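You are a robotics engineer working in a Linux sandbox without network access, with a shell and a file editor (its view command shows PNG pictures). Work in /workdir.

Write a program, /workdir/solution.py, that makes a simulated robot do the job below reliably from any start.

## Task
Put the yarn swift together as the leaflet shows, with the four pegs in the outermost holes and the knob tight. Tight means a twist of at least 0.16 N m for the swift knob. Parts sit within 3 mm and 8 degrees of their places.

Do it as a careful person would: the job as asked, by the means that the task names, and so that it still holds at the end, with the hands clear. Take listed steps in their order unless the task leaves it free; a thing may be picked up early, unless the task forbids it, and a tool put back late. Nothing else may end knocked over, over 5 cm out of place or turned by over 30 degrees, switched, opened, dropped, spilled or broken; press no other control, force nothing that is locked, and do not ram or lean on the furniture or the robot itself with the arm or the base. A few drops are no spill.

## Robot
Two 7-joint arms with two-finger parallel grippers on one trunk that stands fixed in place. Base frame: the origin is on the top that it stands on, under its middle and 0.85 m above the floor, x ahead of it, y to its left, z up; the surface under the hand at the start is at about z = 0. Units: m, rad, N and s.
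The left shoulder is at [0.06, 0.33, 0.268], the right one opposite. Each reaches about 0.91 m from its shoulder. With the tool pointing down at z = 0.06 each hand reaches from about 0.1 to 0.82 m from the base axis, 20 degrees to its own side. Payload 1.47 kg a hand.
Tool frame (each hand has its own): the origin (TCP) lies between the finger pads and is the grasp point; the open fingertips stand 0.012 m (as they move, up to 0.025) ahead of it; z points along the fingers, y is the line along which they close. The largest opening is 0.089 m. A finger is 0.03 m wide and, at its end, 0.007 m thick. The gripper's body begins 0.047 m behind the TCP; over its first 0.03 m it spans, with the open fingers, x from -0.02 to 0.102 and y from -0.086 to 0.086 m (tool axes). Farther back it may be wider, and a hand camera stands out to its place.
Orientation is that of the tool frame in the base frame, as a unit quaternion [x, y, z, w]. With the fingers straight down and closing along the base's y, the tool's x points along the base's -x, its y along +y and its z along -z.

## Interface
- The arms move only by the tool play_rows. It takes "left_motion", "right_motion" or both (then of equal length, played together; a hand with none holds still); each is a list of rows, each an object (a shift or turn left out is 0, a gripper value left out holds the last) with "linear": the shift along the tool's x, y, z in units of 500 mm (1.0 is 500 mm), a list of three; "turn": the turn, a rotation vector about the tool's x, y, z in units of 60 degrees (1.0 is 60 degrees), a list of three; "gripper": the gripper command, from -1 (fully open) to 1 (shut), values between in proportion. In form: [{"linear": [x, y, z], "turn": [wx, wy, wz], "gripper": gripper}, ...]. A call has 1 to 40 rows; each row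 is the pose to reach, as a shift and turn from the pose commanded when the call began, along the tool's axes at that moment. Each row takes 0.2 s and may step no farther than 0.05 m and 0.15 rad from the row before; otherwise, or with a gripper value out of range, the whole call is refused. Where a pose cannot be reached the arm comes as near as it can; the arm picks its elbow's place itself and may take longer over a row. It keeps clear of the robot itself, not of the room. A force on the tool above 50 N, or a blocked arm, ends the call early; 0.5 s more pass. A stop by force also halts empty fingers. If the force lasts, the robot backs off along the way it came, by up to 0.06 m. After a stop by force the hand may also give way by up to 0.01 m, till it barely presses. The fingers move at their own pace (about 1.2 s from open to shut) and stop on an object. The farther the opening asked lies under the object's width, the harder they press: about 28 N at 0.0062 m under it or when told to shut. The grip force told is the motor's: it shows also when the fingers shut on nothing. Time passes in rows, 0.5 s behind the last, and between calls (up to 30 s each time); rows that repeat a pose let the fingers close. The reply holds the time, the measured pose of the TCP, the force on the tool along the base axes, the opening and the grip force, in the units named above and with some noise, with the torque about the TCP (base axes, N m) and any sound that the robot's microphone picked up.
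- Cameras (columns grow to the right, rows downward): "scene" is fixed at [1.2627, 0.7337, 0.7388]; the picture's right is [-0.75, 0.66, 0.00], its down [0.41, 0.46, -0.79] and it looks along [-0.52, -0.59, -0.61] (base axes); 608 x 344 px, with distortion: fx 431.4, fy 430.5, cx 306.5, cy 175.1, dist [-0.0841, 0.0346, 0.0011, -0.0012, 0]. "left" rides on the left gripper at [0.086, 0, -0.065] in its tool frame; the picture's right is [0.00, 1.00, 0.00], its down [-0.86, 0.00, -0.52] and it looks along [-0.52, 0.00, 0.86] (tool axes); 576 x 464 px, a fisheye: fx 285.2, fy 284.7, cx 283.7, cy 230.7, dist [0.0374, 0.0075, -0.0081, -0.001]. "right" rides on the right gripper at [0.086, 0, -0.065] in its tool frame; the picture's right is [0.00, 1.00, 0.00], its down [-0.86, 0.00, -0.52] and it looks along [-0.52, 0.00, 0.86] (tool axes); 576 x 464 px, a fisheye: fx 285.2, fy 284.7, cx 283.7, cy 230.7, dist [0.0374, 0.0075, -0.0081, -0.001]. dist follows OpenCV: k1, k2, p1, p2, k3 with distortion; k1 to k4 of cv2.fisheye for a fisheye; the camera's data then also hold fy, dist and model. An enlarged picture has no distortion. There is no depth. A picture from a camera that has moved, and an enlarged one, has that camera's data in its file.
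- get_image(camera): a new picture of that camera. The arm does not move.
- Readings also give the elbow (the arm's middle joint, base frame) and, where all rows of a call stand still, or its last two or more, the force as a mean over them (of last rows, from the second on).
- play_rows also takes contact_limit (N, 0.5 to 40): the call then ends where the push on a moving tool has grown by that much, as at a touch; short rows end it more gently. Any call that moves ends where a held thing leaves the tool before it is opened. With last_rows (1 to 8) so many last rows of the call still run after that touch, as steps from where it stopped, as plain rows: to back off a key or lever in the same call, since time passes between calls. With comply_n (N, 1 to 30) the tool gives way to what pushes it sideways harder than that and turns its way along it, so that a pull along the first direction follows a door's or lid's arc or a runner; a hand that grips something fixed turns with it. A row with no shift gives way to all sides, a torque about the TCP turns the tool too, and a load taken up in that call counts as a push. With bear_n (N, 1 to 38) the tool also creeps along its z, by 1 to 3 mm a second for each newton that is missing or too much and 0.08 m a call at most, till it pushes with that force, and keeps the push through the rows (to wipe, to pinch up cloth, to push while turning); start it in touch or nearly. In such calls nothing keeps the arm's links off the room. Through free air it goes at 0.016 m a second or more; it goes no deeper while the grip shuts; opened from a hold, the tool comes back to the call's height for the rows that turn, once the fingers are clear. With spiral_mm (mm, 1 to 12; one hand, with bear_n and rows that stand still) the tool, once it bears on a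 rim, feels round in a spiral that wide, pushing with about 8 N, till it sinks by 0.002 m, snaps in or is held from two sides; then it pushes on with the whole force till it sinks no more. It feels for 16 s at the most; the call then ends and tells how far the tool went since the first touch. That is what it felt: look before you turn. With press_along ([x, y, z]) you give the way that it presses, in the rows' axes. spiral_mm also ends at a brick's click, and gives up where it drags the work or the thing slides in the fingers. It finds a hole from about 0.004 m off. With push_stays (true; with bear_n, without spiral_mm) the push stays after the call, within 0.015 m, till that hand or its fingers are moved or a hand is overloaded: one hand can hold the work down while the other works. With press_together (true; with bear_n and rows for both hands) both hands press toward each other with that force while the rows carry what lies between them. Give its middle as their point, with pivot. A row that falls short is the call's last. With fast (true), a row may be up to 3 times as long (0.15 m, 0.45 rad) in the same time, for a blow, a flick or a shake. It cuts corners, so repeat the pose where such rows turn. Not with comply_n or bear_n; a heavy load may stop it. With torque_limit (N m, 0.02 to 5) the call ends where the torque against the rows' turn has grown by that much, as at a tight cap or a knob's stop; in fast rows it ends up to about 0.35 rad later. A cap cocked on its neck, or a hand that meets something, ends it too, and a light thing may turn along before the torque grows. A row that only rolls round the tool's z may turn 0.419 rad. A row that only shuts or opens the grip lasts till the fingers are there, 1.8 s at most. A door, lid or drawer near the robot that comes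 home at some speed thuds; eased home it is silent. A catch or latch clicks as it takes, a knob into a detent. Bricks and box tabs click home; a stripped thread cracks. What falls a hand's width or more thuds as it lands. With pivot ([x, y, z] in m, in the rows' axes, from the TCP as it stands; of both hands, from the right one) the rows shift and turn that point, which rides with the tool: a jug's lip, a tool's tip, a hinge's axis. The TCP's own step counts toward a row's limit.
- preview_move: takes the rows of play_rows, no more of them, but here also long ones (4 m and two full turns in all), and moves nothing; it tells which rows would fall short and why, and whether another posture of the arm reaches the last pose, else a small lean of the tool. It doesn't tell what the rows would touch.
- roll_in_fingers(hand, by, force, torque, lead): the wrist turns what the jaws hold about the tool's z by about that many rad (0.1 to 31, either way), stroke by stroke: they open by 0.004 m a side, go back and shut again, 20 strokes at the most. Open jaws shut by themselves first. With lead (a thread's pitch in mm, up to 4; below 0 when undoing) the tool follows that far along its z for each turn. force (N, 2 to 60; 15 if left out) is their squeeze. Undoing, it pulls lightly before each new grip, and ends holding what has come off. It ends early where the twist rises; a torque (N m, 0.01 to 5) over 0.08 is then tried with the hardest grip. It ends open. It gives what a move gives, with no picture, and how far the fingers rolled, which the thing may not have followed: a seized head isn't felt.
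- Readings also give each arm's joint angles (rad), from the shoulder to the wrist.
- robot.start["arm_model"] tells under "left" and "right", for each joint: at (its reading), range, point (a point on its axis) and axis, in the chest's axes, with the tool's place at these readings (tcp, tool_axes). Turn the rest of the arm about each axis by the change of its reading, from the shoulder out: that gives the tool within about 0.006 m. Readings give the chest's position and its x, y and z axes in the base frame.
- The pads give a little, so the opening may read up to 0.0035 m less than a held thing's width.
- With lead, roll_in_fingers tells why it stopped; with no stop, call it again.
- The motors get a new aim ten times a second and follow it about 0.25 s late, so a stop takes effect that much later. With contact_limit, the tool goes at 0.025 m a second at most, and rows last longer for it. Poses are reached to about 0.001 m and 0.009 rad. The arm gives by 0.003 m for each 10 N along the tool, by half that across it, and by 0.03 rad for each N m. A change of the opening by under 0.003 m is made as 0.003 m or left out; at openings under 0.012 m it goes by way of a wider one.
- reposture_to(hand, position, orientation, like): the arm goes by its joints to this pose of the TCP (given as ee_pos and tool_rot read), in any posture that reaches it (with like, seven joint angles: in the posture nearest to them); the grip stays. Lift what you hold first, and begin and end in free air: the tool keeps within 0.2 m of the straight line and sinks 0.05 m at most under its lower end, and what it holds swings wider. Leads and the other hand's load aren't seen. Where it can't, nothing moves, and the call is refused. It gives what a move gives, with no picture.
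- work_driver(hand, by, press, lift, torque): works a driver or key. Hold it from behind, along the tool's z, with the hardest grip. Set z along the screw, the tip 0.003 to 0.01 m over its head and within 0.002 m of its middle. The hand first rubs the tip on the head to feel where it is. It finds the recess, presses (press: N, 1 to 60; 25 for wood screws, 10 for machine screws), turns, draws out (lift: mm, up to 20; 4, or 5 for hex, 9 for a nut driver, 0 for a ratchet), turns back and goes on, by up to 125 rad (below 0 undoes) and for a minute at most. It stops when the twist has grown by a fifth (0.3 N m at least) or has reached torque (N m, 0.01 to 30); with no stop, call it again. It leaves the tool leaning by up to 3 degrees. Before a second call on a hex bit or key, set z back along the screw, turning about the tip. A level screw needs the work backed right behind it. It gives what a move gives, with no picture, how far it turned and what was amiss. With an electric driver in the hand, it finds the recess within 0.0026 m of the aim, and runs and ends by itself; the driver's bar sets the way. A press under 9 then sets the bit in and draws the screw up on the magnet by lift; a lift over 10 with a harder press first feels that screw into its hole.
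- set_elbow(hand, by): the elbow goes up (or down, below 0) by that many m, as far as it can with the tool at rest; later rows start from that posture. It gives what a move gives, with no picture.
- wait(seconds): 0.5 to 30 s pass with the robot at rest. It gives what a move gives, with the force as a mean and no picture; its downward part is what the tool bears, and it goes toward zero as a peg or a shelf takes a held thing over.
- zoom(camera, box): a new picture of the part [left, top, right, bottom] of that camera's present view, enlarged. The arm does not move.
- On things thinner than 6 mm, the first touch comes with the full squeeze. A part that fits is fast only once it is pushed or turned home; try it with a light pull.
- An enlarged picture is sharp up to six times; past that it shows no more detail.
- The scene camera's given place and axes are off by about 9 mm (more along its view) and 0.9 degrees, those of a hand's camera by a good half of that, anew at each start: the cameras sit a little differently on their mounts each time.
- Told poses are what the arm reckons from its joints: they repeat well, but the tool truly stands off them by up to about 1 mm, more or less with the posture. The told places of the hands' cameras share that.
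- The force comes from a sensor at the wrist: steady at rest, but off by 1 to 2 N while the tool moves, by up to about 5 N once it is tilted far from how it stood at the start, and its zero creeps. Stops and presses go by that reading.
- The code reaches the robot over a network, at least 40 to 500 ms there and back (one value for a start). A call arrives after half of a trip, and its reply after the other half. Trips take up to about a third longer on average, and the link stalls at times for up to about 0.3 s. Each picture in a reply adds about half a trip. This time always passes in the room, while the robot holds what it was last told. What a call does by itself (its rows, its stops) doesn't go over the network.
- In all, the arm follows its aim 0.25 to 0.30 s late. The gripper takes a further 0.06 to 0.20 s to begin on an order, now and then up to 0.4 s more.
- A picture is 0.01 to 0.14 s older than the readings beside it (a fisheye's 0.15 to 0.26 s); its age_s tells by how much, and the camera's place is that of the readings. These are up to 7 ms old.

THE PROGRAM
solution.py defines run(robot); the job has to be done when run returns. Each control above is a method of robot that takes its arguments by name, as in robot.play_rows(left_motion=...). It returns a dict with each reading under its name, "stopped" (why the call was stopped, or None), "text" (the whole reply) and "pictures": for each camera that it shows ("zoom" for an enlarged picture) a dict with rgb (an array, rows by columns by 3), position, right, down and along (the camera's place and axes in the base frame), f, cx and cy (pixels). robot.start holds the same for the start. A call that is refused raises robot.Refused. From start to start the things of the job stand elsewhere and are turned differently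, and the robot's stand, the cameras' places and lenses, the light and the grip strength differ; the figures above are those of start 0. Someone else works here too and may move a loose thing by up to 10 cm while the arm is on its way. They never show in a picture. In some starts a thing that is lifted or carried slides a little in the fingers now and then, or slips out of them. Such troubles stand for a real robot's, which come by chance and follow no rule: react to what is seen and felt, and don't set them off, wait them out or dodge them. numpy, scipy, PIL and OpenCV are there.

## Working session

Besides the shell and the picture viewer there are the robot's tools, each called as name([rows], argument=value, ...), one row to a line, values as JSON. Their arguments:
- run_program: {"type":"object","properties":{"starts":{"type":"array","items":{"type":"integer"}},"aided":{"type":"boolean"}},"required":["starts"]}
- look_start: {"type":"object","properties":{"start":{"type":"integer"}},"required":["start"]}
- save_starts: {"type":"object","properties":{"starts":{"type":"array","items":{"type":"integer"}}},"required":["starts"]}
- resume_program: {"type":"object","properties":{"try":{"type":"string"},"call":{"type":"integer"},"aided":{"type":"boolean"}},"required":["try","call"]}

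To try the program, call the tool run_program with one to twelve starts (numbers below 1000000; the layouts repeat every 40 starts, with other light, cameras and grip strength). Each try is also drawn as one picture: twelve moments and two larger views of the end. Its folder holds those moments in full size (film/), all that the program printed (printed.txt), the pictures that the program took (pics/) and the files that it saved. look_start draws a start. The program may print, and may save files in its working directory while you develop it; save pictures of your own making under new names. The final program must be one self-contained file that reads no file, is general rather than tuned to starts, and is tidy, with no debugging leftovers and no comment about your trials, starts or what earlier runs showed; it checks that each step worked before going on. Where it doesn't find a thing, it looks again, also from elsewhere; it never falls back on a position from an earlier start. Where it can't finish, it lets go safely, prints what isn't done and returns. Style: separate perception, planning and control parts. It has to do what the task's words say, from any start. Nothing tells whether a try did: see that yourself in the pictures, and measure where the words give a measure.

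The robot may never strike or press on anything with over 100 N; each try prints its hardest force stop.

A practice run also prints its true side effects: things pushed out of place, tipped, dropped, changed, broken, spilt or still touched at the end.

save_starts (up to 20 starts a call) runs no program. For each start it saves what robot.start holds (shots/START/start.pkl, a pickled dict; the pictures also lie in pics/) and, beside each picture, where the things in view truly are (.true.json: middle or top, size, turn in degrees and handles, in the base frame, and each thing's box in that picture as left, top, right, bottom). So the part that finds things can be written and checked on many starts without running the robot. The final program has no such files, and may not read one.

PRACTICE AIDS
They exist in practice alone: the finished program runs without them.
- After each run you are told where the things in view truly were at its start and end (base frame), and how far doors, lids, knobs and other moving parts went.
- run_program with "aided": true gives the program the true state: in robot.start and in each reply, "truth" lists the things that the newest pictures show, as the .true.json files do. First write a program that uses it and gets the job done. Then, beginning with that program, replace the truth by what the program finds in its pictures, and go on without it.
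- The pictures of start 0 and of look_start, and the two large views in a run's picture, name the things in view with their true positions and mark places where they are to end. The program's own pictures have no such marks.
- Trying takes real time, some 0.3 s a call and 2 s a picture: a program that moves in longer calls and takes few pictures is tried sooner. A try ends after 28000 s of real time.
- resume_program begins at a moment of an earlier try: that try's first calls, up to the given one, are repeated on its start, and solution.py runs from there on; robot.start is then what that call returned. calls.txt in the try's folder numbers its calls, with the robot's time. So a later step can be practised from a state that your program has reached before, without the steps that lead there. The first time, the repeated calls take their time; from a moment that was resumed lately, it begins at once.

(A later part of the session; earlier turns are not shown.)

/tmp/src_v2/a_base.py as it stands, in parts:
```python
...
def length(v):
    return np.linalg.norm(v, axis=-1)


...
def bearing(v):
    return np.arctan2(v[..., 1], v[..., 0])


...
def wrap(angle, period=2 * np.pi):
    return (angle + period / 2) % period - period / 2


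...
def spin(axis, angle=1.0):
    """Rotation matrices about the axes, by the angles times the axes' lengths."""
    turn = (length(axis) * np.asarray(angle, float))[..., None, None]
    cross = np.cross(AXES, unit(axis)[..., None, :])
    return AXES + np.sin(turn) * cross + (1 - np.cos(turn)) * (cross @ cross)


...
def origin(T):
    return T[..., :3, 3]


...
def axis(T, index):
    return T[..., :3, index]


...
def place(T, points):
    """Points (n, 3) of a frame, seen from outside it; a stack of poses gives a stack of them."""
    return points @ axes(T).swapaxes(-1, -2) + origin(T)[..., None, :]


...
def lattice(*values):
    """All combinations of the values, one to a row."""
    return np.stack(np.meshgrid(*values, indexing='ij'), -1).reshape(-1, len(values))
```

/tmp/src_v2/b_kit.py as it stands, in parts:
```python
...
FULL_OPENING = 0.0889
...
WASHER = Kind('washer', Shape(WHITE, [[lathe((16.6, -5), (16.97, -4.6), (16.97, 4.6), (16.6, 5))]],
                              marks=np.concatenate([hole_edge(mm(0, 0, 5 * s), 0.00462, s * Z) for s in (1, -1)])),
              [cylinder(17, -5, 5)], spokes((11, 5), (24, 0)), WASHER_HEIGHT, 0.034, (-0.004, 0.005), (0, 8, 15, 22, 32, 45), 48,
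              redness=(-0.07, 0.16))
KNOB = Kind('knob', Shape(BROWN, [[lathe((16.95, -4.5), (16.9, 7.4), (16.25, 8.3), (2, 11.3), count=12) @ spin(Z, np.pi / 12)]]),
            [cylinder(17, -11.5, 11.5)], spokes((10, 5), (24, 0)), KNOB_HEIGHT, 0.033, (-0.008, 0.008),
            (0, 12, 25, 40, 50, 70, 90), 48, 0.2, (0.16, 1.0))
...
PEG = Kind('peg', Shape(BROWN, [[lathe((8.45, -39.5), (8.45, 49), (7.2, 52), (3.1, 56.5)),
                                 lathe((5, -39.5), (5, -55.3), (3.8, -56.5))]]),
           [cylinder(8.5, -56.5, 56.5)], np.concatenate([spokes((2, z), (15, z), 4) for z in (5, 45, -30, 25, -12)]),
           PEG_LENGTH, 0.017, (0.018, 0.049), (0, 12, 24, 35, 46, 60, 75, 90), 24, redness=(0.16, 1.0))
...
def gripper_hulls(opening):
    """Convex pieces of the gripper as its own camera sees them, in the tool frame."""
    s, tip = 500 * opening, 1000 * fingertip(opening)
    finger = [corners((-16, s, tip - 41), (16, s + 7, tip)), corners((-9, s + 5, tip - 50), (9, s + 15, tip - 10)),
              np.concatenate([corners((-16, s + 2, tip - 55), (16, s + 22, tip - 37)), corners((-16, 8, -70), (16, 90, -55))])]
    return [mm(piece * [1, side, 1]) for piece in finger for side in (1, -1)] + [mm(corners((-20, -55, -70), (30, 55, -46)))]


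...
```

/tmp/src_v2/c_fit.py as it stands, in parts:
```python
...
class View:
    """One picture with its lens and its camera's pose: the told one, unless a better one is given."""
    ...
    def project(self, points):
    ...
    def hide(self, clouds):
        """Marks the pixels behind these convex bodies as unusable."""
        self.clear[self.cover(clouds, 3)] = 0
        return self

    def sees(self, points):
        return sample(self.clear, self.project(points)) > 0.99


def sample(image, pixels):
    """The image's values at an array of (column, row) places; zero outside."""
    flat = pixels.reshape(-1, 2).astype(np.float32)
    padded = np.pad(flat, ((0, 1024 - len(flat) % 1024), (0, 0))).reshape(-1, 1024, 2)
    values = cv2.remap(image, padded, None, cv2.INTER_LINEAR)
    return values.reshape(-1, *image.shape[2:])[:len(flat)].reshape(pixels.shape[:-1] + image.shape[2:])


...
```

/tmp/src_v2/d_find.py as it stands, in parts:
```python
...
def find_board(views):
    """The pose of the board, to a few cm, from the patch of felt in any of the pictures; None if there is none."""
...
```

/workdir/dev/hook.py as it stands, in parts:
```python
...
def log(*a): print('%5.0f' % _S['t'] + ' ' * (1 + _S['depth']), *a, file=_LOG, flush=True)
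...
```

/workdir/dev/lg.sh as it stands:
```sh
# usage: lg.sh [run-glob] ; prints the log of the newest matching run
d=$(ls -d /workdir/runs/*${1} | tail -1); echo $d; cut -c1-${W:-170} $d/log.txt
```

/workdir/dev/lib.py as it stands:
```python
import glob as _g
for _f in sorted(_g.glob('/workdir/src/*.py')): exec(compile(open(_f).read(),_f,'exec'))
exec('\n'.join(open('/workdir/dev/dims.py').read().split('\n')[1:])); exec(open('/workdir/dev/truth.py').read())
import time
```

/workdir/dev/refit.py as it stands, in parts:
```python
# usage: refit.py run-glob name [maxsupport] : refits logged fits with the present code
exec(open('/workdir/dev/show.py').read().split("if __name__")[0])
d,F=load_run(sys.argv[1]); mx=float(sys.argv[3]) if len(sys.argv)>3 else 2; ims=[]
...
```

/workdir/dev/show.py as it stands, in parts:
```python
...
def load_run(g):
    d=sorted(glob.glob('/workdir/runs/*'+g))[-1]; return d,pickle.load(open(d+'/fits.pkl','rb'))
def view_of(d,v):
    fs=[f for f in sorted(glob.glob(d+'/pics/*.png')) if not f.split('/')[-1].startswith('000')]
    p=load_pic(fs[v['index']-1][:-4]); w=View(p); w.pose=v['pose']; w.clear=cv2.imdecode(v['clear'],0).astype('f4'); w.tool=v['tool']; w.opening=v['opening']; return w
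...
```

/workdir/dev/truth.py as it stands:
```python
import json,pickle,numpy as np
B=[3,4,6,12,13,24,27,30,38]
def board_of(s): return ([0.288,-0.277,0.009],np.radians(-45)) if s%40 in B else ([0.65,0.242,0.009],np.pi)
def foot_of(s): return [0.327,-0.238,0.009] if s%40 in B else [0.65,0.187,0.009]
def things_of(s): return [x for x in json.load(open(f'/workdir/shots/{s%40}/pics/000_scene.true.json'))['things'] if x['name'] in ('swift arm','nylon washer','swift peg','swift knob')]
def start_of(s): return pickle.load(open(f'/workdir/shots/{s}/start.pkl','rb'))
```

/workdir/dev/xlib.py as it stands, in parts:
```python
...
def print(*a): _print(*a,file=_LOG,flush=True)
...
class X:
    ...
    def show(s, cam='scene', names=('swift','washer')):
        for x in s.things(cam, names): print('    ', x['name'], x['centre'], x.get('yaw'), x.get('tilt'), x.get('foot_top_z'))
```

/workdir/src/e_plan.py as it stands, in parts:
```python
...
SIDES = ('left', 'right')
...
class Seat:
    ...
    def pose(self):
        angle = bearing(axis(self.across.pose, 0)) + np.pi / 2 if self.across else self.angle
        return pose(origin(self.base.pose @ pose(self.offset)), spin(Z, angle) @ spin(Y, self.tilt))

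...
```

```bash
cd /workdir && W=175 sh dev/lg.sh 019_start44 | sed 's/stopped in row.*changed/STOP/' | awk '$1<=470' | grep -v "line_up\| f[0-9]* p\|\. play\|lookout\|measure_hold\|lower ->" | cut -c1-175 | head -96
```

```text
/workdir/runs/019_start44
    0   route -> cost 0.5 z 0.31/0.24 to (-59 -186 243) yaw -150 lean 30
    7    . repo r [-0.058, -0.186, 0.2422] F [-0.3, 1.2, 1.1] w 0.0888  dq 0.01  
    8   route -> cost 2.0 z 0.36/0.36 to (234 -388 201) yaw 30 lean 30
   29    . repo r [0.2344, -0.3874, 0.3599] F [0.1, -1.2, -0.9] w 0.0888  dq 0.00  
   32   route -> cost 2.3 z 0.36/0.36 to (-201 16 255) yaw -180 lean 15
   41   REFUSED reposture_to it found no way there; nothing moved
   41   route -> cost 0.4 z 0.36/0.27 to (97 -110 272) yaw -180 lean 0
   45    . repo r [0.097, -0.1093, 0.2718] F [-0.1, 0.1, 0.2] w 0.0888  dq 0.09  
   46   route -> cost 32.7 z 0.27/0.27 to (-161 -219 272) yaw 30 lean 0
   56    . repo r [-0.1606, -0.2189, 0.2722] F [0.1, -0.2, -0.4] w 0.0888  dq 0.06  
   57   route -> cost 33.1 z 0.27/0.27 to (-56 -570 272) yaw -60 lean 0
   57   REFUSED reposture_to it found no way there; nothing moved
   57   route -> cost 29.2 z 0.27/0.22 to (371 -395 218) yaw -90 lean 15
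   57   parking -> l (390 330 370) yaw 45 lean 0 cost 0.2 q [ 0.63 -0.56 -0.44  2.09 -0.23  1.57 -2.11]
   57   route -> cost 1.6 z 0.23/0.37 to (390 330 370) yaw 45 lean 0
   65    . repo l [0.39, 0.3307, 0.3702] F [0.5, 0.2, 0.3] w 0.0888  dq 0.01  
   68    . repo r [0.3718, -0.3956, 0.2184] F [-0.8, 0.5, 0.7] w 0.0888  dq 0.01  
   70  survey -> foot(327.9 -238.4 8.7) yaw 0.0 tilt 0.0; peg(168.8 -79.2 70.5) yaw 0.0 tilt 0.0; peg(218.3 -128.7 70.5) yaw 0.0 tilt 0.0; tch up(189.7 -234.0 19.1) yaw -45.0 
   70  install === washer (282.3 -149.8 13.3) yaw 0.0 tilt 0.0
   70   pick -> r (285 -155 34) yaw -60 lean 0 cost 5.6 q [ 1.67 -0.81 -1.07  2.79 -0.84  1.01 -0.79]
   70     pick -> r (285 -155 34) yaw -60 lean 0 cost 5.6 q [ 1.67 -0.81 -1.07  2.79 -0.84  1.01 -0.79]
   70     route -> cost 1.3 z 0.22/0.21 to (285 -155 104) yaw -60 lean 0
   84      . repo r [0.2849, -0.1549, 0.2095] F [-0.6, 0.0, -0.2] w 0.0888  dq 0.05  
  100    put -> r (332 -242 81) yaw -37 lean -0 cost 2.6 q [ 1.11 -0.76 -0.78  2.74 -0.58  1.07 -1.69]
  100    route -> cost 1.2 z 0.17/0.17 to (332 -242 148) yaw -37 lean -0
  104     . repo r [0.3325, -0.2416, 0.17] F [0.0, 0.5, -0.3] w 0.0336  dq 0.03  
  128   find_on_seat -> True True [0.14 0.39 0.41]
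  128  install === arm with the notch up (189.7 -234.0 19.1) yaw -45.0 tilt 0.0
  128   pick -> r (191 -236 36) yaw -45 lean 8 cost 10.3 q [ 1.68 -0.64 -0.97  2.77  2.62 -0.84  1.97]
  128     pick -> r (191 -236 36) yaw -45 lean 8 cost 10.3 q [ 1.68 -0.64 -0.97  2.77  2.62 -0.84  1.97]
  128     route -> cost 1.4 z 0.21/0.21 to (198 -243 106) yaw -45 lean 8
  159      . repo r [0.1983, -0.2428, 0.2104] F [-0.4, -0.1, 0.4] w 0.0424  dq 0.07  
  177    put -> r (330 -239 91) yaw -7 lean 8 cost 3.1 q [ 1.08 -0.61 -0.76  2.65 -0.37  1.11 -2.38]
  177    route -> cost 1.8 z 0.36/0.36 to (349 -291 148) yaw -7 lean 8
  181    REFUSED reposture_to it found no way there; nothing moved
  181   put !! Trouble reposture_to was refused: it found no way there; nothing moved
  181    put -> r (330 -239 91) yaw -7 lean 8 cost 4.0 q [ 0.37 -0.44 -0.09  2.67  0.02  1.05 -2.73]
  181    route -> cost 1.3 z 0.36/0.25 to (349 -291 148) yaw -7 lean 8
  181    REFUSED reposture_to it found no way there; nothing moved
  181   put !! Trouble reposture_to was refused: it found no way there; nothing moved
  181   put_back 
  181    route -> cost 1.1 z 0.36/0.17 to (191 -237 66) yaw -45 lean 8
  183     . repo r [0.1912, -0.2371, 0.1697] F [-0.6, 0.4, -1.0] w 0.0301  dq 0.09  
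  205   check_swift 
  205    route -> cost 1.3 z 0.21/0.24 to (330 -207 242) yaw 90 lean 30
  212     . repo r [0.3296, -0.2073, 0.2419] F [1.6, -0.9, -1.7] w 0.0376  dq 0.11  
  215   pick -> r (189 -234 35) yaw -45 lean -0 cost 10.8 q [ 1.79 -0.58 -0.81  2.81  2.58 -0.84  2.24]
  215     pick -> r (189 -234 35) yaw -45 lean -0 cost 10.8 q [ 1.79 -0.58 -0.81  2.81  2.58 -0.84  2.24]
  215     route -> cost 3.0 z 0.30/0.30 to (189 -234 105) yaw -45 lean -0
  224      . repo r [0.1888, -0.234, 0.3003] F [-0.1, -0.2, 0.1] w 0.0883  dq 0.07  
  240    put -> r (327 -239 91) yaw -187 lean -0 cost 3.2 q [ 1.01 -0.71 -0.67  2.76 -0.49  1.03  0.86]
  240    route -> cost 1.7 z 0.30/0.30 to (322 -188 148) yaw -187 lean -0
  243    REFUSED reposture_to it found no way there; nothing moved
  243   put !! Trouble reposture_to was refused: it found no way there; nothing moved
  243    put -> r (327 -239 91) yaw -187 lean -0 cost 4.5 q [ 0.31 -0.57  0.02  2.78  0.01  0.93  0.45]
  243    route -> cost 1.7 z 0.30/0.17 to (322 -188 148) yaw -187 lean -0
  243    REFUSED reposture_to it found no way there; nothing moved
  243   put !! Trouble reposture_to was refused: it found no way there; nothing moved
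  243   put_back 
  243    route -> cost 1.1 z 0.30/0.17 to (190 -235 64) yaw -45 lean 0
  246     . repo r [0.1897, -0.2347, 0.1697] F [-0.4, -0.3, -1.3] w 0.0301  dq 0.12  
  261   check_swift 
  261    route -> cost 1.0 z 0.08/0.24 to (330 -208 243) yaw 90 lean 30
  266     . repo r [0.3298, -0.2071, 0.2425] F [1.0, -0.7, -1.5] w 0.0376  dq 0.11  
  269   pick -> r (193 -238 37) yaw -224 lean -15 cost 11.9 q [ 1.7  -0.73 -1.17  2.71  2.62 -0.88 -1.35]
  269     pick -> r (193 -238 37) yaw -224 lean -15 cost 11.9 q [ 1.7  -0.73 -1.17  2.71  2.62 -0.88 -1.35]
  269     route -> cost 1.4 z 0.24/0.21 to (206 -251 105) yaw -224 lean -15
  276      . repo r [0.2064, -0.2503, 0.2103] F [-0.6, -0.1, 0.7] w 0.0888  dq 0.00  
  291    put -> r (332 -239 94) yaw -187 lean -15 cost 3.1 q [ 1.41 -0.72 -1.07  2.54 -0.47  1.28  0.86]
  291    route -> cost 1.9 z 0.30/0.30 to (329 -163 172) yaw -187 lean -15
  294    REFUSED reposture_to it found no way there; nothing moved
  294   put !! Trouble reposture_to was refused: it found no way there; nothing moved
  294    put -> r (332 -239 94) yaw -187 lean -15 cost 4.0 q [-0.25 -0.37  0.48  2.55  0.27  1.19  0.17]
  294    route -> cost 1.9 z 0.30/0.25 to (341 -165 172) yaw -187 lean -15
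  294    REFUSED reposture_to it found no way there; nothing moved
  294   put !! Trouble reposture_to was refused: it found no way there; nothing moved
  294   put_back 
  294    route -> cost 1.3 z 0.30/0.17 to (193 -238 68) yaw -224 lean -15
  296     . repo r [0.1929, -0.2378, 0.1699] F [-0.9, 0.1, -0.4] w 0.0301  dq 0.01  
  313   check_swift 
  313    route -> cost 1.3 z 0.17/0.24 to (325 -270 243) yaw -90 lean 30
  318     . repo r [0.3249, -0.2705, 0.2424] F [-1.3, 0.7, 2.0] w 0.0376  dq 0.01  
  321   pick -> r (189 -235 35) yaw -224 lean 0 cost 12.9 q [ 1.78 -0.57 -0.82  2.81  2.59 -0.83 -0.93]
  321     pick -> r (189 -235 35) yaw -224 lean 0 cost 12.9 q [ 1.78 -0.57 -0.82  2.81  2.59 -0.83 -0.93]
  321     route -> cost 3.0 z 0.30/0.30 to (190 -234 105) yaw -224 lean 0
  328      . repo r [0.1894, -0.2346, 0.3] F [-0.3, 0.2, 0.1] w 0.0883  dq 0.01  
  347    put -> r (327 -238 90) yaw -187 lean -0 cost 5.4 q [ 1.37 -0.99 -0.97  2.72 -0.81  1.26  1.14]
  347    route -> cost 1.8 z 0.25/0.25 to (322 -187 147) yaw -187 lean -0
  350    REFUSED reposture_to it found no way there; nothing moved
  350   put !! Trouble reposture_to was refused: it found no way there; nothing moved
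  350    put -> r (327 -238 90) yaw -187 lean -0 cost 5.5 q [ 1.95 -0.35 -1.39  2.32  2.71 -0.94 -2.18]
  350    route -> cost 1.2 z 0.25/0.21 to (309 -185 147) yaw -187 lean -0
  353     . repo r [0.3087, -0.185, 0.2102] F [-0.3, 0.0, -1.4] w 0.0301  dq 0.01  
  373   find_on_seat -> True True [-0.06 -0.28  0.16]
  373  install === arm with the notch down (288.7 -415.8 18.9) yaw -44.8 tilt 0.0
```

View /workdir/runs/019_start44/film.png

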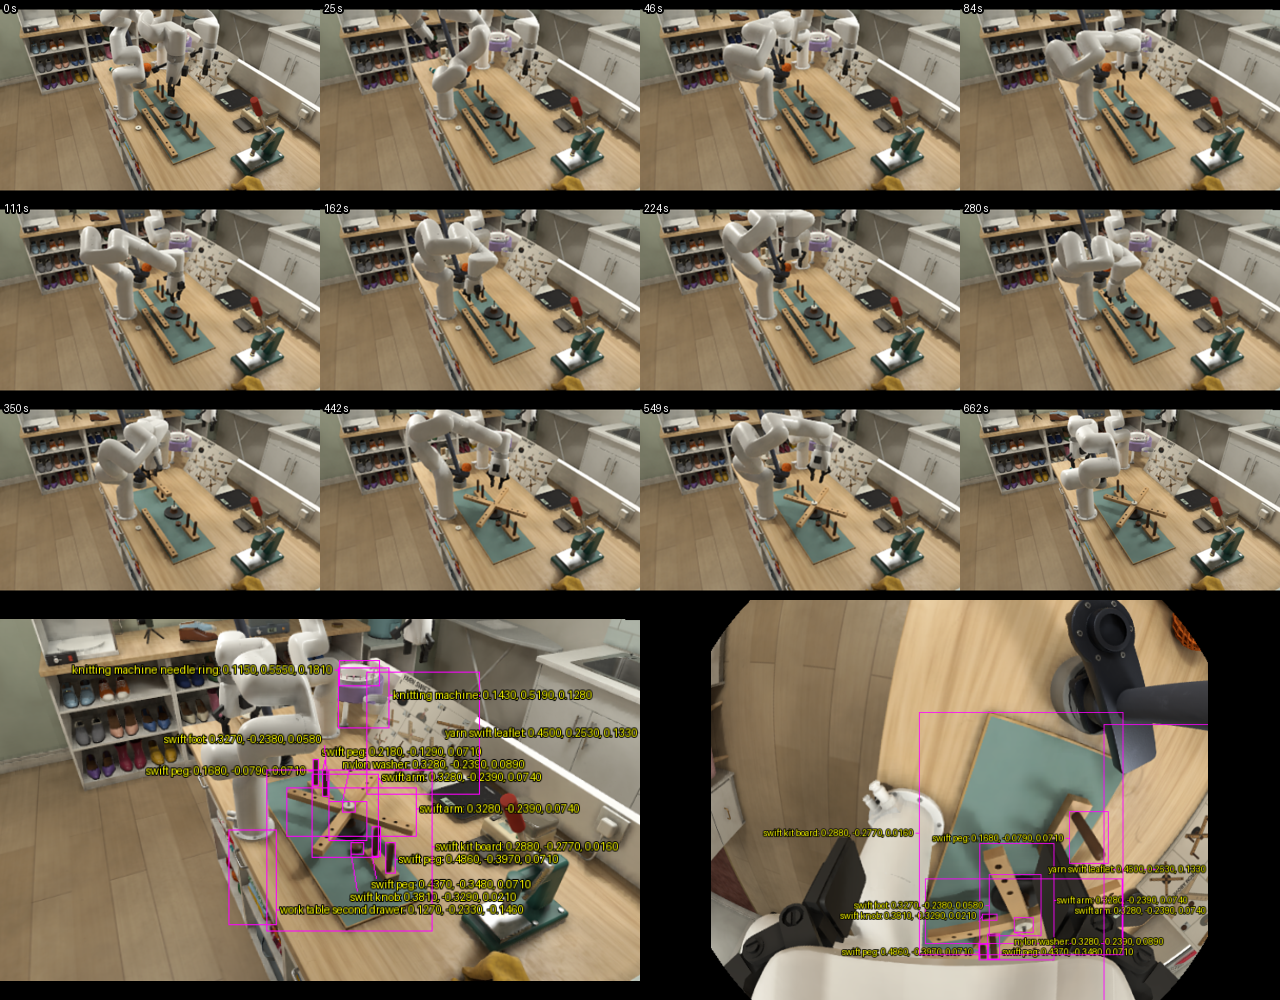

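```bash
cd /workdir && grep -h "felt" runs/019*/log.txt | cut -c1-120; python3 dev/show.py 019_start44 $(grep felt runs/019_start44/log.txt | awk '{print substr($2,2)}'); ls runs/019_start44/pics | head -12
```

```text
    5    f2 p7 felt sup 0.80 (651.3 242.7 9.0) yaw -0.1 tilt 0.0 d [11.3  2.7  0. ] 
    7    f2 p7 felt sup 0.88 (650.3 242.1 9.0) yaw -0.1 tilt 0.0 d [10.3  2.1  0. ] 
    7    f3 p9 felt sup 0.69 (288.7 -277.4 9.0) yaw 135.0 tilt 0.0 d [-1.2 -1.6  0. ] 
    8    f2 p7 felt sup 0.88 (289.0 -276.7 9.0) yaw 134.8 tilt 0.0 d [-0.9 -0.9  0. ] 
    8    f2 p7 felt sup 0.87 (651.1 243.1 9.0) yaw 0.1 tilt 0.0 d [11.1  3.1  0. ] 
   10    f2 p7 felt sup 0.75 (288.8 -278.4 9.0) yaw 135.0 tilt 0.0 d [ -8.5 -10.7   0. ] 
    7    f2 p7 felt sup 0.70 (654.3 243.2 9.0) yaw -0.1 tilt 0.0 d [14.3  3.2  0. ] 
    9    f2 p7 felt sup 0.91 (648.2 240.8 9.0) yaw 0.0 tilt 0.0 d [8.2 0.8 0. ] 
    5    f2 p7 felt sup 0.93 (650.1 243.1 9.0) yaw 180.0 tilt 0.0 d [-3.2  7.   0. ] 
    6    f2 p7 felt sup 0.81 (288.6 -278.0 9.0) yaw 134.9 tilt 0.0 d [-1.3 -2.2  0. ] 
    6    f2 p7 felt sup 0.84 (649.7 242.6 9.0) yaw -0.1 tilt 0.0 d [9.7 2.6 0. ] 
    5    f2 p7 felt sup 0.89 (650.3 241.6 9.0) yaw -0.0 tilt 0.0 d [10.3  1.6  0. ] 
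000_left.json
000_left.png
000_right.json
000_right.png
000_scene.json
000_scene.png
001_zoom.json
001_zoom.png
002_zoom.json
002_zoom.png
003_zoom.json
003_zoom.png
```

View /workdir/m1.png

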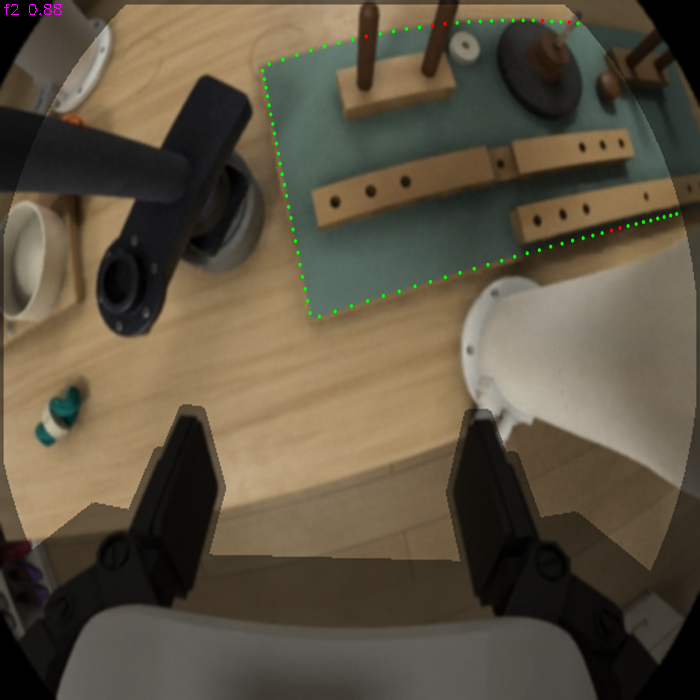

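save_starts(starts=[44,1004,1043,1086,1132,1173,1224,1267,1310,1358,1364,1403,1001,1042,1085,1127,1168,1209,1250,1291])

```text
shots/44: start.pkl, pics/000_scene.true.json, pics/000_right.true.json, pics/000_left.true.json
shots/1004: start.pkl, pics/000_scene.true.json, pics/000_right.true.json, pics/000_left.true.json
shots/1043: start.pkl, pics/000_scene.true.json, pics/000_right.true.json, pics/000_left.true.json
shots/1086: start.pkl, pics/000_scene.true.json, pics/000_right.true.json, pics/000_left.true.json
shots/1132: start.pkl, pics/000_scene.true.json, pics/000_right.true.json, pics/000_left.true.json
shots/1173: start.pkl, pics/000_scene.true.json, pics/000_right.true.json, pics/000_left.true.json
shots/1224: start.pkl, pics/000_scene.true.json, pics/000_right.true.json, pics/000_left.true.json
shots/1267: start.pkl, pics/000_scene.true.json, pics/000_right.true.json, pics/000_left.true.json
shots/1310: start.pkl, pics/000_scene.true.json, pics/000_right.true.json, pics/000_left.true.json
shots/1358: start.pkl, pics/000_scene.true.json, pics/000_right.true.json, pics/000_left.true.json
shots/1364: start.pkl, pics/000_scene.true.json, pics/000_right.true.json, pics/000_left.true.json
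shots/1403: start.pkl, pics/000_scene.true.json, pics/000_right.true.json, pics/000_left.true.json
shots/1001: start.pkl, pics/000_scene.true.json, pics/000_right.true.json, pics/000_left.true.json
shots/1042: start.pkl, pics/000_scene.true.json, pics/000_right.true.json, pics/000_left.true.json
shots/1085: start.pkl, pics/000_scene.true.json, pics/000_right.true.json, pics/000_left.true.json
shots/1127: start.pkl, pics/000_scene.true.json, pics/000_right.true.json, pics/000_left.true.json
shots/1168: start.pkl, pics/000_scene.true.json, pics/000_right.true.json, pics/000_left.true.json
shots/1209: start.pkl, pics/000_scene.true.json, pics/000_right.true.json, pics/000_left.true.json
shots/1250: start.pkl, pics/000_scene.true.json, pics/000_right.true.json, pics/000_left.true.json
shots/1291: start.pkl, pics/000_scene.true.json, pics/000_right.true.json, pics/000_left.true.json
```

```bash
cd /workdir && cat dev/lib.py dev/scene_truth.py | head -60; cat > dev/t_board.py <<'E'
import sys,glob,pickle,os
exec(open('/workdir/dev/lib.py').read())
from multiprocessing import Pool
def one(s):
    st=pickle.load(open(f'/workdir/shots/{s}/start.pkl','rb'))
    views=[View(st['pictures']['scene'])]
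    for side in SIDES:
        T=pose(st[side+'_ee_pos'],Rotation.from_quat(st[side+'_tool_rot']).as_matrix())
        views.append(View(st['pictures'][side]).hide([place(T,h) for h in gripper_hulls(FULL_OPENING)]))
    b=find_board(views); B=s%40 in (3,4,6,12,13,24,27,30,38)
    tp,ta=((0.288,-0.277),-45) if B else ((0.65,0.242),0)
    return s,'B' if B else 'A',None if b is None else (round(1000*length(origin(b)[:2]-tp)),round(np.degrees(wrap(bearing(axis(b,0))-np.radians(ta),np.pi))))
S=sorted(int(x) for x in os.listdir('/workdir/shots'))
with Pool(8) as p: R=p.map(one,S)
print(' '.join('%d%s:%s'%(s,k,'None' if r is None else '%d/%d'%r) for s,k,r in R))
E
nproc; python3 dev/t_board.py
```

```text
import glob as _g
for _f in sorted(_g.glob('/workdir/src/*.py')): exec(compile(open(_f).read(),_f,'exec'))
exec('\n'.join(open('/workdir/dev/dims.py').read().split('\n')[1:])); exec(open('/workdir/dev/truth.py').read())
import time
exec(open('/workdir/dev/lib.py').read())
def truth_scene(s):
    p,yaw=board_of(s); sc=Scene(pose(p,spin(Z,yaw))); sc.things.append(Thing(FOOT,pose(foot_of(s))))
    for x in things_of(s):
        k={'nylon washer':WASHER,'swift peg':PEG,'swift knob':KNOB}.get(x['name']) or (LOWER_ARM if x['tilt']<90 else UPPER_ARM)
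        c=np.array(x['centre']); R=spin(Z,np.radians(x['yaw']))
        if 5<x['tilt']<90:
            g=unit(np.array([sc.off_board(c+.001*v)-sc.off_board(c) for v in AXES])); R=spin(np.cross(Z,g),np.radians(x['tilt']))
        if k is PEG: c[2]=.0705
        if k is KNOB and x['tilt']<5: c[2]=sc.ground_height(c)+.0115
        sc.things.append(Thing(k,pose(c,R)))
    sc.racks=racks_under([t for t in sc.things if t.kind is PEG],sc.board); return sc
2
0A:2/0 1A:2/0 2A:2/0 3B:12/0 4B:2/0 5A:10/0 6B:41/0 7A:10/0 8A:18/3 9A:2/0 10A:8/3 11A:13/0 12B:11/0 13B:10/0 14A:23/0 15A:13/0 16A:30/0 17A:2/0 18A:12/0 19A:2/0 20A:12/0 21A:10/0 22A:13/0 23A:20/0 24B:2/0 25A:10/0 26A:10/0 27B:15/0 28A:10/0 29A:2/0 30B:2/0 31A:23/0 32A:2/0 33A:10/0 34A:2/0 35A:8/0 36A:2/0 37A:10/0 38B:13/3 39A:18/3 44B:335/-24 1001A:20/0 1004B:22/0 1042A:2/0 1043B:12/0 1085A:2/0 1086B:21/0 1127A:10/0 1132B:22/0 1168A:2/0 1173B:10/0 1209A:10/0 1224B:31/0 1250A:10/0 1267B:24/0 1291A:12/0 1310B:16/0 1358B:21/-3 1364B:31/3 1403B:15/0
```

```bash
cd /workdir && cat > /tmp/t30.py <<'E'
import pickle
exec(open('/workdir/dev/lib.py').read())
out=[]
for s in (44,4):
    st=pickle.load(open(f'/workdir/shots/{s}/start.pkl','rb')); row=[]
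    for n in ('scene','right'):
        v=View(st['pictures'][n]); red,green,blue=np.moveaxis(v.log,-1,0)
        felt=(green - red > 0.03) & (green - red < 0.35) & (green - blue > -0.04) & (green - blue < 0.22) & (green > 4.1)
        im=st['pictures'][n]['rgb'].copy(); im2=im.copy(); im2[felt]=(255,0,255)
        row+= [cv2.resize(x,(int(x.shape[1]*300/x.shape[0]),300)) for x in ((im,im2) if n=='scene' else (im2,))]
    out.append(np.hstack(row))
cv2.imwrite('m1.png',np.vstack(out)[...,::-1])
E
python3 /tmp/t30.py
```

```text
(no output)
```

View /workdir/m1.png

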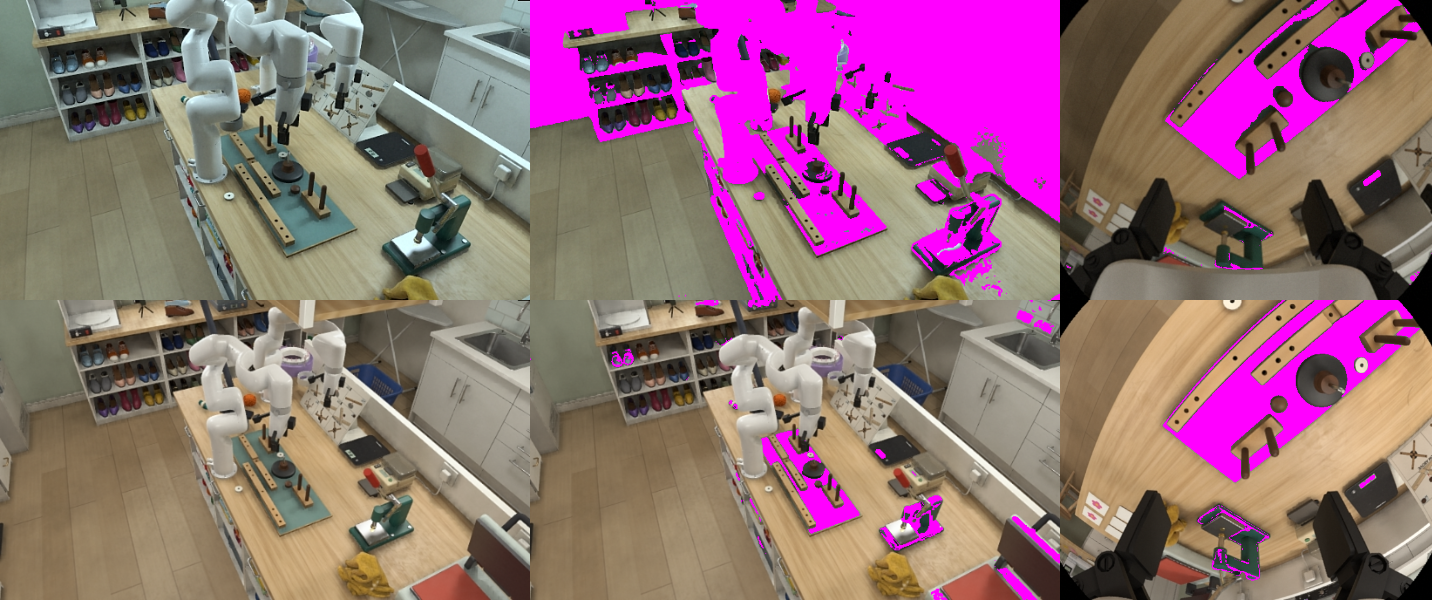

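```bash
cd /workdir && cat > /tmp/t31.py <<'E'
import pickle,os
exec(open('/workdir/dev/lib.py').read())
rows={'scene':[],'hand':[]}
for s in sorted(int(x) for x in os.listdir('/workdir/shots')):
    st=pickle.load(open(f'/workdir/shots/{s}/start.pkl','rb')); B=s%40 in (3,4,6,12,13,24,27,30,38)
    b=pose((0.288,-0.277,0.009),spin(Z,np.radians(-45))) if B else pose((0.65,0.242,0.009))
    P=place(b,lattice(np.linspace(-.31,.31,60),np.linspace(-.11,.11,22),[0.0]))
    for n in ('scene','right','left'):
        v=View(st['pictures'][n])
        if n!='scene':
            T=pose(st[n+'_ee_pos'],Rotation.from_quat(st[n+'_tool_rot']).as_matrix()); v.hide([place(T,h) for h in gripper_hulls(FULL_OPENING)])
        ok=v.sees(P)
        if ok.mean()<.3: continue
        c=sample(v.log,v.project(P[ok])); gr=c[:,1]-c[:,0]; f=c[gr>np.percentile(gr,65)]; f=np.median(f,0)
        L=v.log[v.clear>0]; br=L[L.min(1)>np.percentile(L.min(1),92)]; w=np.median(br,0); m=np.median(L[:,1]-L[:,0])
        rows['scene' if n=='scene' else 'hand'].append([f[1]-f[0],f[1]-f[2],f[1],w[1]-w[0],w[1]-w[2],w[1],m,f[1]-f[0]-(w[1]-w[0]),f[1]-f[0]-m,f[1]-f[2]-(w[1]-w[2]),f[1]-w[1]])
np.set_printoptions(precision=2,suppress=True,linewidth=200)
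print('felt g-r g-b g | white g-r g-b g | median g-r | felt-white | felt-median | gb felt-white | g felt-white')
for k,r in rows.items(): print(k,len(r)); print(np.percentile(r,[0,10,50,90,100],axis=0))
E
python3 /tmp/t31.py
```

```text
felt g-r g-b g | white g-r g-b g | median g-r | felt-white | felt-median | gb felt-white | g felt-white
scene 60
[[ 0.06  0.    4.62 -0.15 -0.01  5.06 -0.24  0.17  0.19 -0.03 -0.66]
 [ 0.11  0.03  4.76 -0.09  0.03  5.22 -0.18  0.18  0.24 -0.01 -0.57]
 [ 0.15  0.08  4.86 -0.05  0.07  5.34 -0.13  0.2   0.29  0.02 -0.47]
 [ 0.19  0.12  5.01 -0.02  0.1   5.47 -0.08  0.22  0.32  0.03 -0.36]
 [ 0.32  0.15  5.09  0.09  0.13  5.56  0.03  0.23  0.33  0.08 -0.3 ]]
hand 117
[[ 0.01 -0.02  4.44 -0.29  0.04  4.98 -0.31  0.1   0.26 -0.21 -0.59]
 [ 0.11  0.04  4.75 -0.18  0.11  5.12 -0.21  0.22  0.3  -0.15 -0.49]
 [ 0.15  0.08  4.9  -0.11  0.18  5.29 -0.17  0.27  0.32 -0.09 -0.39]
 [ 0.19  0.12  5.04 -0.05  0.24  5.46 -0.13  0.32  0.34 -0.03 -0.31]
 [ 0.24  0.17  5.12  0.01  0.29  5.54 -0.06  0.33  0.35 -0.01 -0.23]]
```

```bash
cd /workdir && cat dev/show.py | head -30; cat > /tmp/t32.py <<'E'
import sys; sys.argv=['x']
src=open('/workdir/dev/show.py').read(); exec(src[:src.index('if ')] if False else src.split('#MAIN')[0])
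E
```

```text
# usage: show.py run-glob f1 f2 ... : draws those fits on their pictures -> m1.png
exec(open('/workdir/dev/lib.py').read())
import sys,glob
SH={k.name:k.shape for k in (FOOT,WASHER,KNOB,PEG,*ARMS)}; SH.update(speg=STANDING_PEG,felt=FELT,fingers=OPEN_FINGERS)
def load_run(g):
    d=sorted(glob.glob('/workdir/runs/*'+g))[-1]; return d,pickle.load(open(d+'/fits.pkl','rb'))
def view_of(d,v):
    fs=[f for f in sorted(glob.glob(d+'/pics/*.png')) if not f.split('/')[-1].startswith('000')]
    p=load_pic(fs[v['index']-1][:-4]); w=View(p); w.pose=v['pose']; w.clear=cv2.imdecode(v['clear'],0).astype('f4'); w.tool=v['tool']; w.opening=v['opening']; return w
def paint(w,shape,T,label,size=400,crop=True):
    import copy as _c; w2=_c.copy(w); w2.rgb=w.rgb.copy(); im0=w2.rgb
    S=3; im=cv2.resize((w.rgb*(0.55+0.45*w.clear[...,None])).astype('u1'),None,fx=S,fy=S,interpolation=cv2.INTER_CUBIC)
    p,n=outline(w,shape,T)[:2]
    if len(p):
        s=w.project(place(T,p)); g,t=find_edges(w,shape,s,n,3)
        for a,gi,ti in zip(s,g,t): cv2.circle(im,tuple(((a+.5)*S-.5).round().astype(int)),4,(0,255,0) if abs(gi)<1.3 and ti>.4 else (255,0,0),-1)
    im=cv2.resize(im,(size,size),interpolation=cv2.INTER_AREA); cv2.putText(im,label,(3,14),0,.5,(255,0,255),1); return im
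if __name__=='__main__':
    d,F=load_run(sys.argv[1]); ids=list(map(int,sys.argv[2:]))
    sheet([paint(view_of(d,F[i]['views'][0]),SH[F[i]['name']],F[i]['pose'],'f%d %.2f'%(i,F[i]['support']),int(1400/min(4,max(len(ids),2)))) for i in ids],min(4,len(ids)))
```

```bash
cd /workdir && cat > /tmp/t32.py <<'E'
__name__='x'
exec(open('/workdir/dev/show.py').read())
np.set_printoptions(precision=2,suppress=True,linewidth=200)
K={'washer':WASHER,'knob':KNOB,'speg':PEG}
for g in ['019_start%d'%s for s in (42,43,44,46,47,48,49,52,56,65)]:
    d,F=load_run(g); felt=[f for f in F if f['name']=='felt'][0]['pose']
    P=place(felt,lattice(np.linspace(-.31,.31,60),np.linspace(-.11,.11,22),[0.0])); fe=[]; seen=set(); c={k:[] for k in K}
    for f in F:
        v=f['views'][0]
        if v['model']=='fisheye' and v['index'] not in seen and len(fe)<6:
            seen.add(v['index']); w=view_of(d,v); ok=w.sees(P)
            if ok.mean()>.3:
                x=sample(w.log,w.project(P[ok])); gr=x[:,1]-x[:,0]; m=np.median(x[gr>np.percentile(gr,65)],0); fe.append('%.2f/%.2f'%(m[1]-m[0],m[1]-m[2]))
        if f['name'] in K and f['support']>.9 and v['index'] not in seen and len(c[f['name']])<5:
            seen.add(v['index']); w=view_of(d,v); p=place(f['pose'],K[f['name']].probes[:,0])
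            if w.sees(p).any():
                r,gg,b=np.median(sample(w.log,w.project(p[w.sees(p)])),0); c[f['name']].append('%.2f/%.2f'%(r-gg,gg-b) if f['name']=='knob' else '%.2f'%(r-gg))
    print(g[-2:],'felt',*fe,'|',*['%s %s |'%(k,' '.join(v)) for k,v in c.items()])
E
python3 /tmp/t32.py
```

```text
42 felt 0.18/0.07 0.19/0.06 0.18/0.06 0.18/0.06 0.18/0.06 0.18/0.06 | washer 0.03 0.04 0.02 0.01 0.00 | knob 0.30/0.23 | speg 0.36 0.35 |
43 felt 0.13/0.13 0.14/0.11 0.14/0.12 0.13/0.13 0.14/0.11 | washer 0.07 0.03 0.06 0.06 0.08 | knob 0.38/0.32 0.34/0.31 0.22/0.27 0.31/0.26 0.29/0.27 | speg 0.40 0.39 0.31 0.39 0.39 |
44 felt 0.17/0.10 0.18/0.10 0.17/0.10 0.19/0.09 0.19/0.10 | washer 0.05 0.02 0.02 0.05 0.02 | knob 0.25/0.21 0.36/0.30 | speg 0.36 0.36 0.38 0.35 0.31 |
46 felt 0.16/0.03 0.16/0.04 0.15/0.04 0.16/0.04 0.22/-0.01 0.23/-0.01 | washer 0.06 0.06 0.06 0.06 0.06 | knob 0.32/0.23 0.24/0.13 0.23/0.15 0.26/0.19 0.22/0.13 | speg 0.40 0.41 0.30 0.40 0.25 |
47 felt 0.15/0.11 0.15/0.11 0.15/0.11 0.15/0.11 0.15/0.11 0.15/0.11 | washer 0.05 -0.00 0.05 0.06 0.06 | knob 0.29/0.25 0.37/0.29 0.34/0.27 0.30/0.27 0.34/0.28 | speg 0.33 0.41 0.39 0.40 |
48 felt 0.17/0.11 0.17/0.10 0.16/0.10 0.18/0.12 | washer -0.00 0.00 0.03 0.04 0.04 | knob 0.32/0.34 0.34/0.30 0.28/0.35 0.34/0.36 0.25/0.26 | speg 0.38 0.36 0.29 0.38 0.29 |
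49 felt 0.13/0.10 0.12/0.10 0.12/0.11 0.12/0.10 0.14/0.09 | washer 0.00 0.00 -0.00 0.00 0.08 | knob 0.29/0.24 0.36/0.31 0.36/0.28 0.36/0.30 0.38/0.33 | speg 0.41 0.38 0.33 0.34 0.42 |
52 felt 0.19/0.05 0.15/0.05 0.15/0.05 0.15/0.06 0.16/0.06 0.16/0.06 | washer 0.02 0.01 0.02 0.01 0.02 | knob 0.26/0.23 0.30/0.21 0.32/0.19 0.30/0.21 0.31/0.23 | speg 0.35 0.35 0.35 0.36 0.34 |
56 felt 0.17/0.07 0.17/0.08 0.17/0.08 0.17/0.07 0.17/0.08 0.18/0.07 | washer 0.00 0.01 -0.00 0.04 0.03 | knob 0.31/0.26 0.31/0.29 0.21/0.23 0.22/0.17 0.23/0.22 | speg 0.31 0.38 0.38 0.30 0.29 |
65 felt 0.14/0.10 0.14/0.09 0.13/0.09 0.13/0.10 0.14/0.10 0.14/0.10 | washer -0.00 0.00 0.00 0.07 0.06 | knob 0.37/0.31 0.36/0.30 0.34/0.30 | speg 0.31 0.40 0.36 0.39 0.33 |
```

```bash
cd /workdir && grep "survey ->" runs/019_start44/log.txt | tr ';' '\n'; grep -n "speg" runs/019_start44/log.txt | cut -c1-150 | head -20
```

```text
   70  survey -> foot(327.9 -238.4 8.7) yaw 0.0 tilt 0.0
 peg(168.8 -79.2 70.5) yaw 0.0 tilt 0.0
 peg(218.3 -128.7 70.5) yaw 0.0 tilt 0.0
 tch up(189.7 -234.0 19.1) yaw -45.0 tilt 0.0
 washer(282.3 -149.8 13.3) yaw 0.0 tilt 0.0
 knob(379.9 -327.9 20.3) yaw -12.6 tilt 0.0
 washer(176.9 -423.2 3.9) yaw 0.0 tilt 0.0
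 peg(486.0 -396.7 70.5) yaw 0.0 tilt 0.0
 peg(378.6 -329.2 115.7) yaw -0.0 tilt 0.8
 h down(288.7 -415.8 18.9) yaw -44.8 tilt 0.0
7:    8    f4 p9 speg sup 0.96 (168.8 -79.2 70.5) yaw 0.0 tilt 0.0 d [-0.5 -0.8  0. ] err [ 0.8 -0.2 -0.5]
8:    8    f5 p10 speg sup 1.00 (168.7 -79.1 70.5) yaw 0.0 tilt 0.0 d [17.1  9.9  0. ] err [ 0.7 -0.1 -0.5]
9:    8    f6 p11 speg sup 0.95 (218.3 -128.7 70.5) yaw 0.0 tilt 0.0 d [13.8  6.3  0. ] err [ 0.3  0.3 -0.5]
10:    8    f7 p12 speg sup 0.23 (36.1 -118.5 70.5) yaw 0.0 tilt 0.0 d [ 1.2 -5.1  0. ] err [-131.9  -39.5   -0.5]
11:    8    f8 p12 speg sup 0.32 (42.3 -111.9 65.0) yaw -0.3 tilt 8.3 d [ 6.3  6.6 -5.5] err [-125.7  -32.9   -6. ]
12:    8    f9 p13 speg sup 0.18 (94.3 -5.4 70.5) yaw 0.0 tilt 0.0 d [2.6 9.1 0. ] err [-73.7  73.6  -0.5]
13:    8    f10 p13 speg sup 0.37 (91.2 -8.1 59.4) yaw -0.1 tilt 8.7 d [ -3.1  -2.7 -11.1] err [-76.8  70.9 -11.6]
14:    8    f11 p14 speg sup 0.11 (142.9 -225.7 70.5) yaw 0.0 tilt 0.0 d [ 5.7 -9.5  0. ] err [-75.1 -96.7  -0.5]
15:    8    f12 p14 speg sup 0.18 (150.4 -223.8 71.4) yaw -0.2 tilt 11.0 d [7.5 1.9 0.9] err [-67.6 -94.8   0.4]
16:    8    f13 p15 speg sup 0.26 (144.8 -89.3 70.5) yaw 0.0 tilt 0.0 d [17.9 10.2  0. ] err [-23.2 -10.3  -0.5]
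17:    8    f14 p15 speg sup 1.00 (168.9 -79.0 68.8) yaw -0.0 tilt 1.4 d [24.1 10.3 -1.7] err [ 0.9  0.  -2.2]
18:    8    f15 p16 speg sup 0.10 (21.7 -78.0 70.5) yaw 0.0 tilt 0.0 d [-6.2 -0.   0. ] err [-146.3    1.    -0.5]
19:    8    f16 p16 speg sup 0.36 (20.9 -79.8 70.8) yaw 0.0 tilt 5.7 d [-0.8 -1.8  0.3] err [-147.1   -0.8   -0.2]
82:   32    f77 p26 speg sup 0.10 (272.0 -359.3 70.5) yaw 0.0 tilt 0.0 d [ 4.5 -4.9  0. ] err [-165.   -11.3   -0.5]
83:   32    f78 p26 speg sup 0.14 (275.9 -366.8 68.7) yaw 0.0 tilt 5.1 d [ 3.8 -7.6 -1.8] err [-161.1  -18.8   -2.3]
84:   32    f79 p27 speg sup 0.14 (283.0 -378.7 70.5) yaw 0.0 tilt 0.0 d [-9.2  0.5  0. ] err [-154.   -30.7   -0.5]
85:   32    f80 p27 speg sup 0.41 (303.2 -378.2 63.2) yaw 0.3 tilt 19.2 d [20.1  0.4 -7.3] err [-133.8  -30.2   -7.8]
86:   32    f81 p28 speg sup 0.34 (172.8 -120.8 70.5) yaw 0.0 tilt 0.0 d [ 3.7 14.2  0. ] err [  4.8 -41.8  -0.5]
87:   32    f82 p28 speg sup 0.28 (172.8 -120.7 70.3) yaw 0.0 tilt 0.2 d [ 0.   0.1 -0.2] err [  4.8 -41.7  -0.7]
88:   32    f83 p29 speg sup 0.14 (211.7 -362.1 70.5) yaw 0.0 tilt 0.0 d [  0.7 -15.    0. ] err [-225.3  -14.1   -0.5]
```

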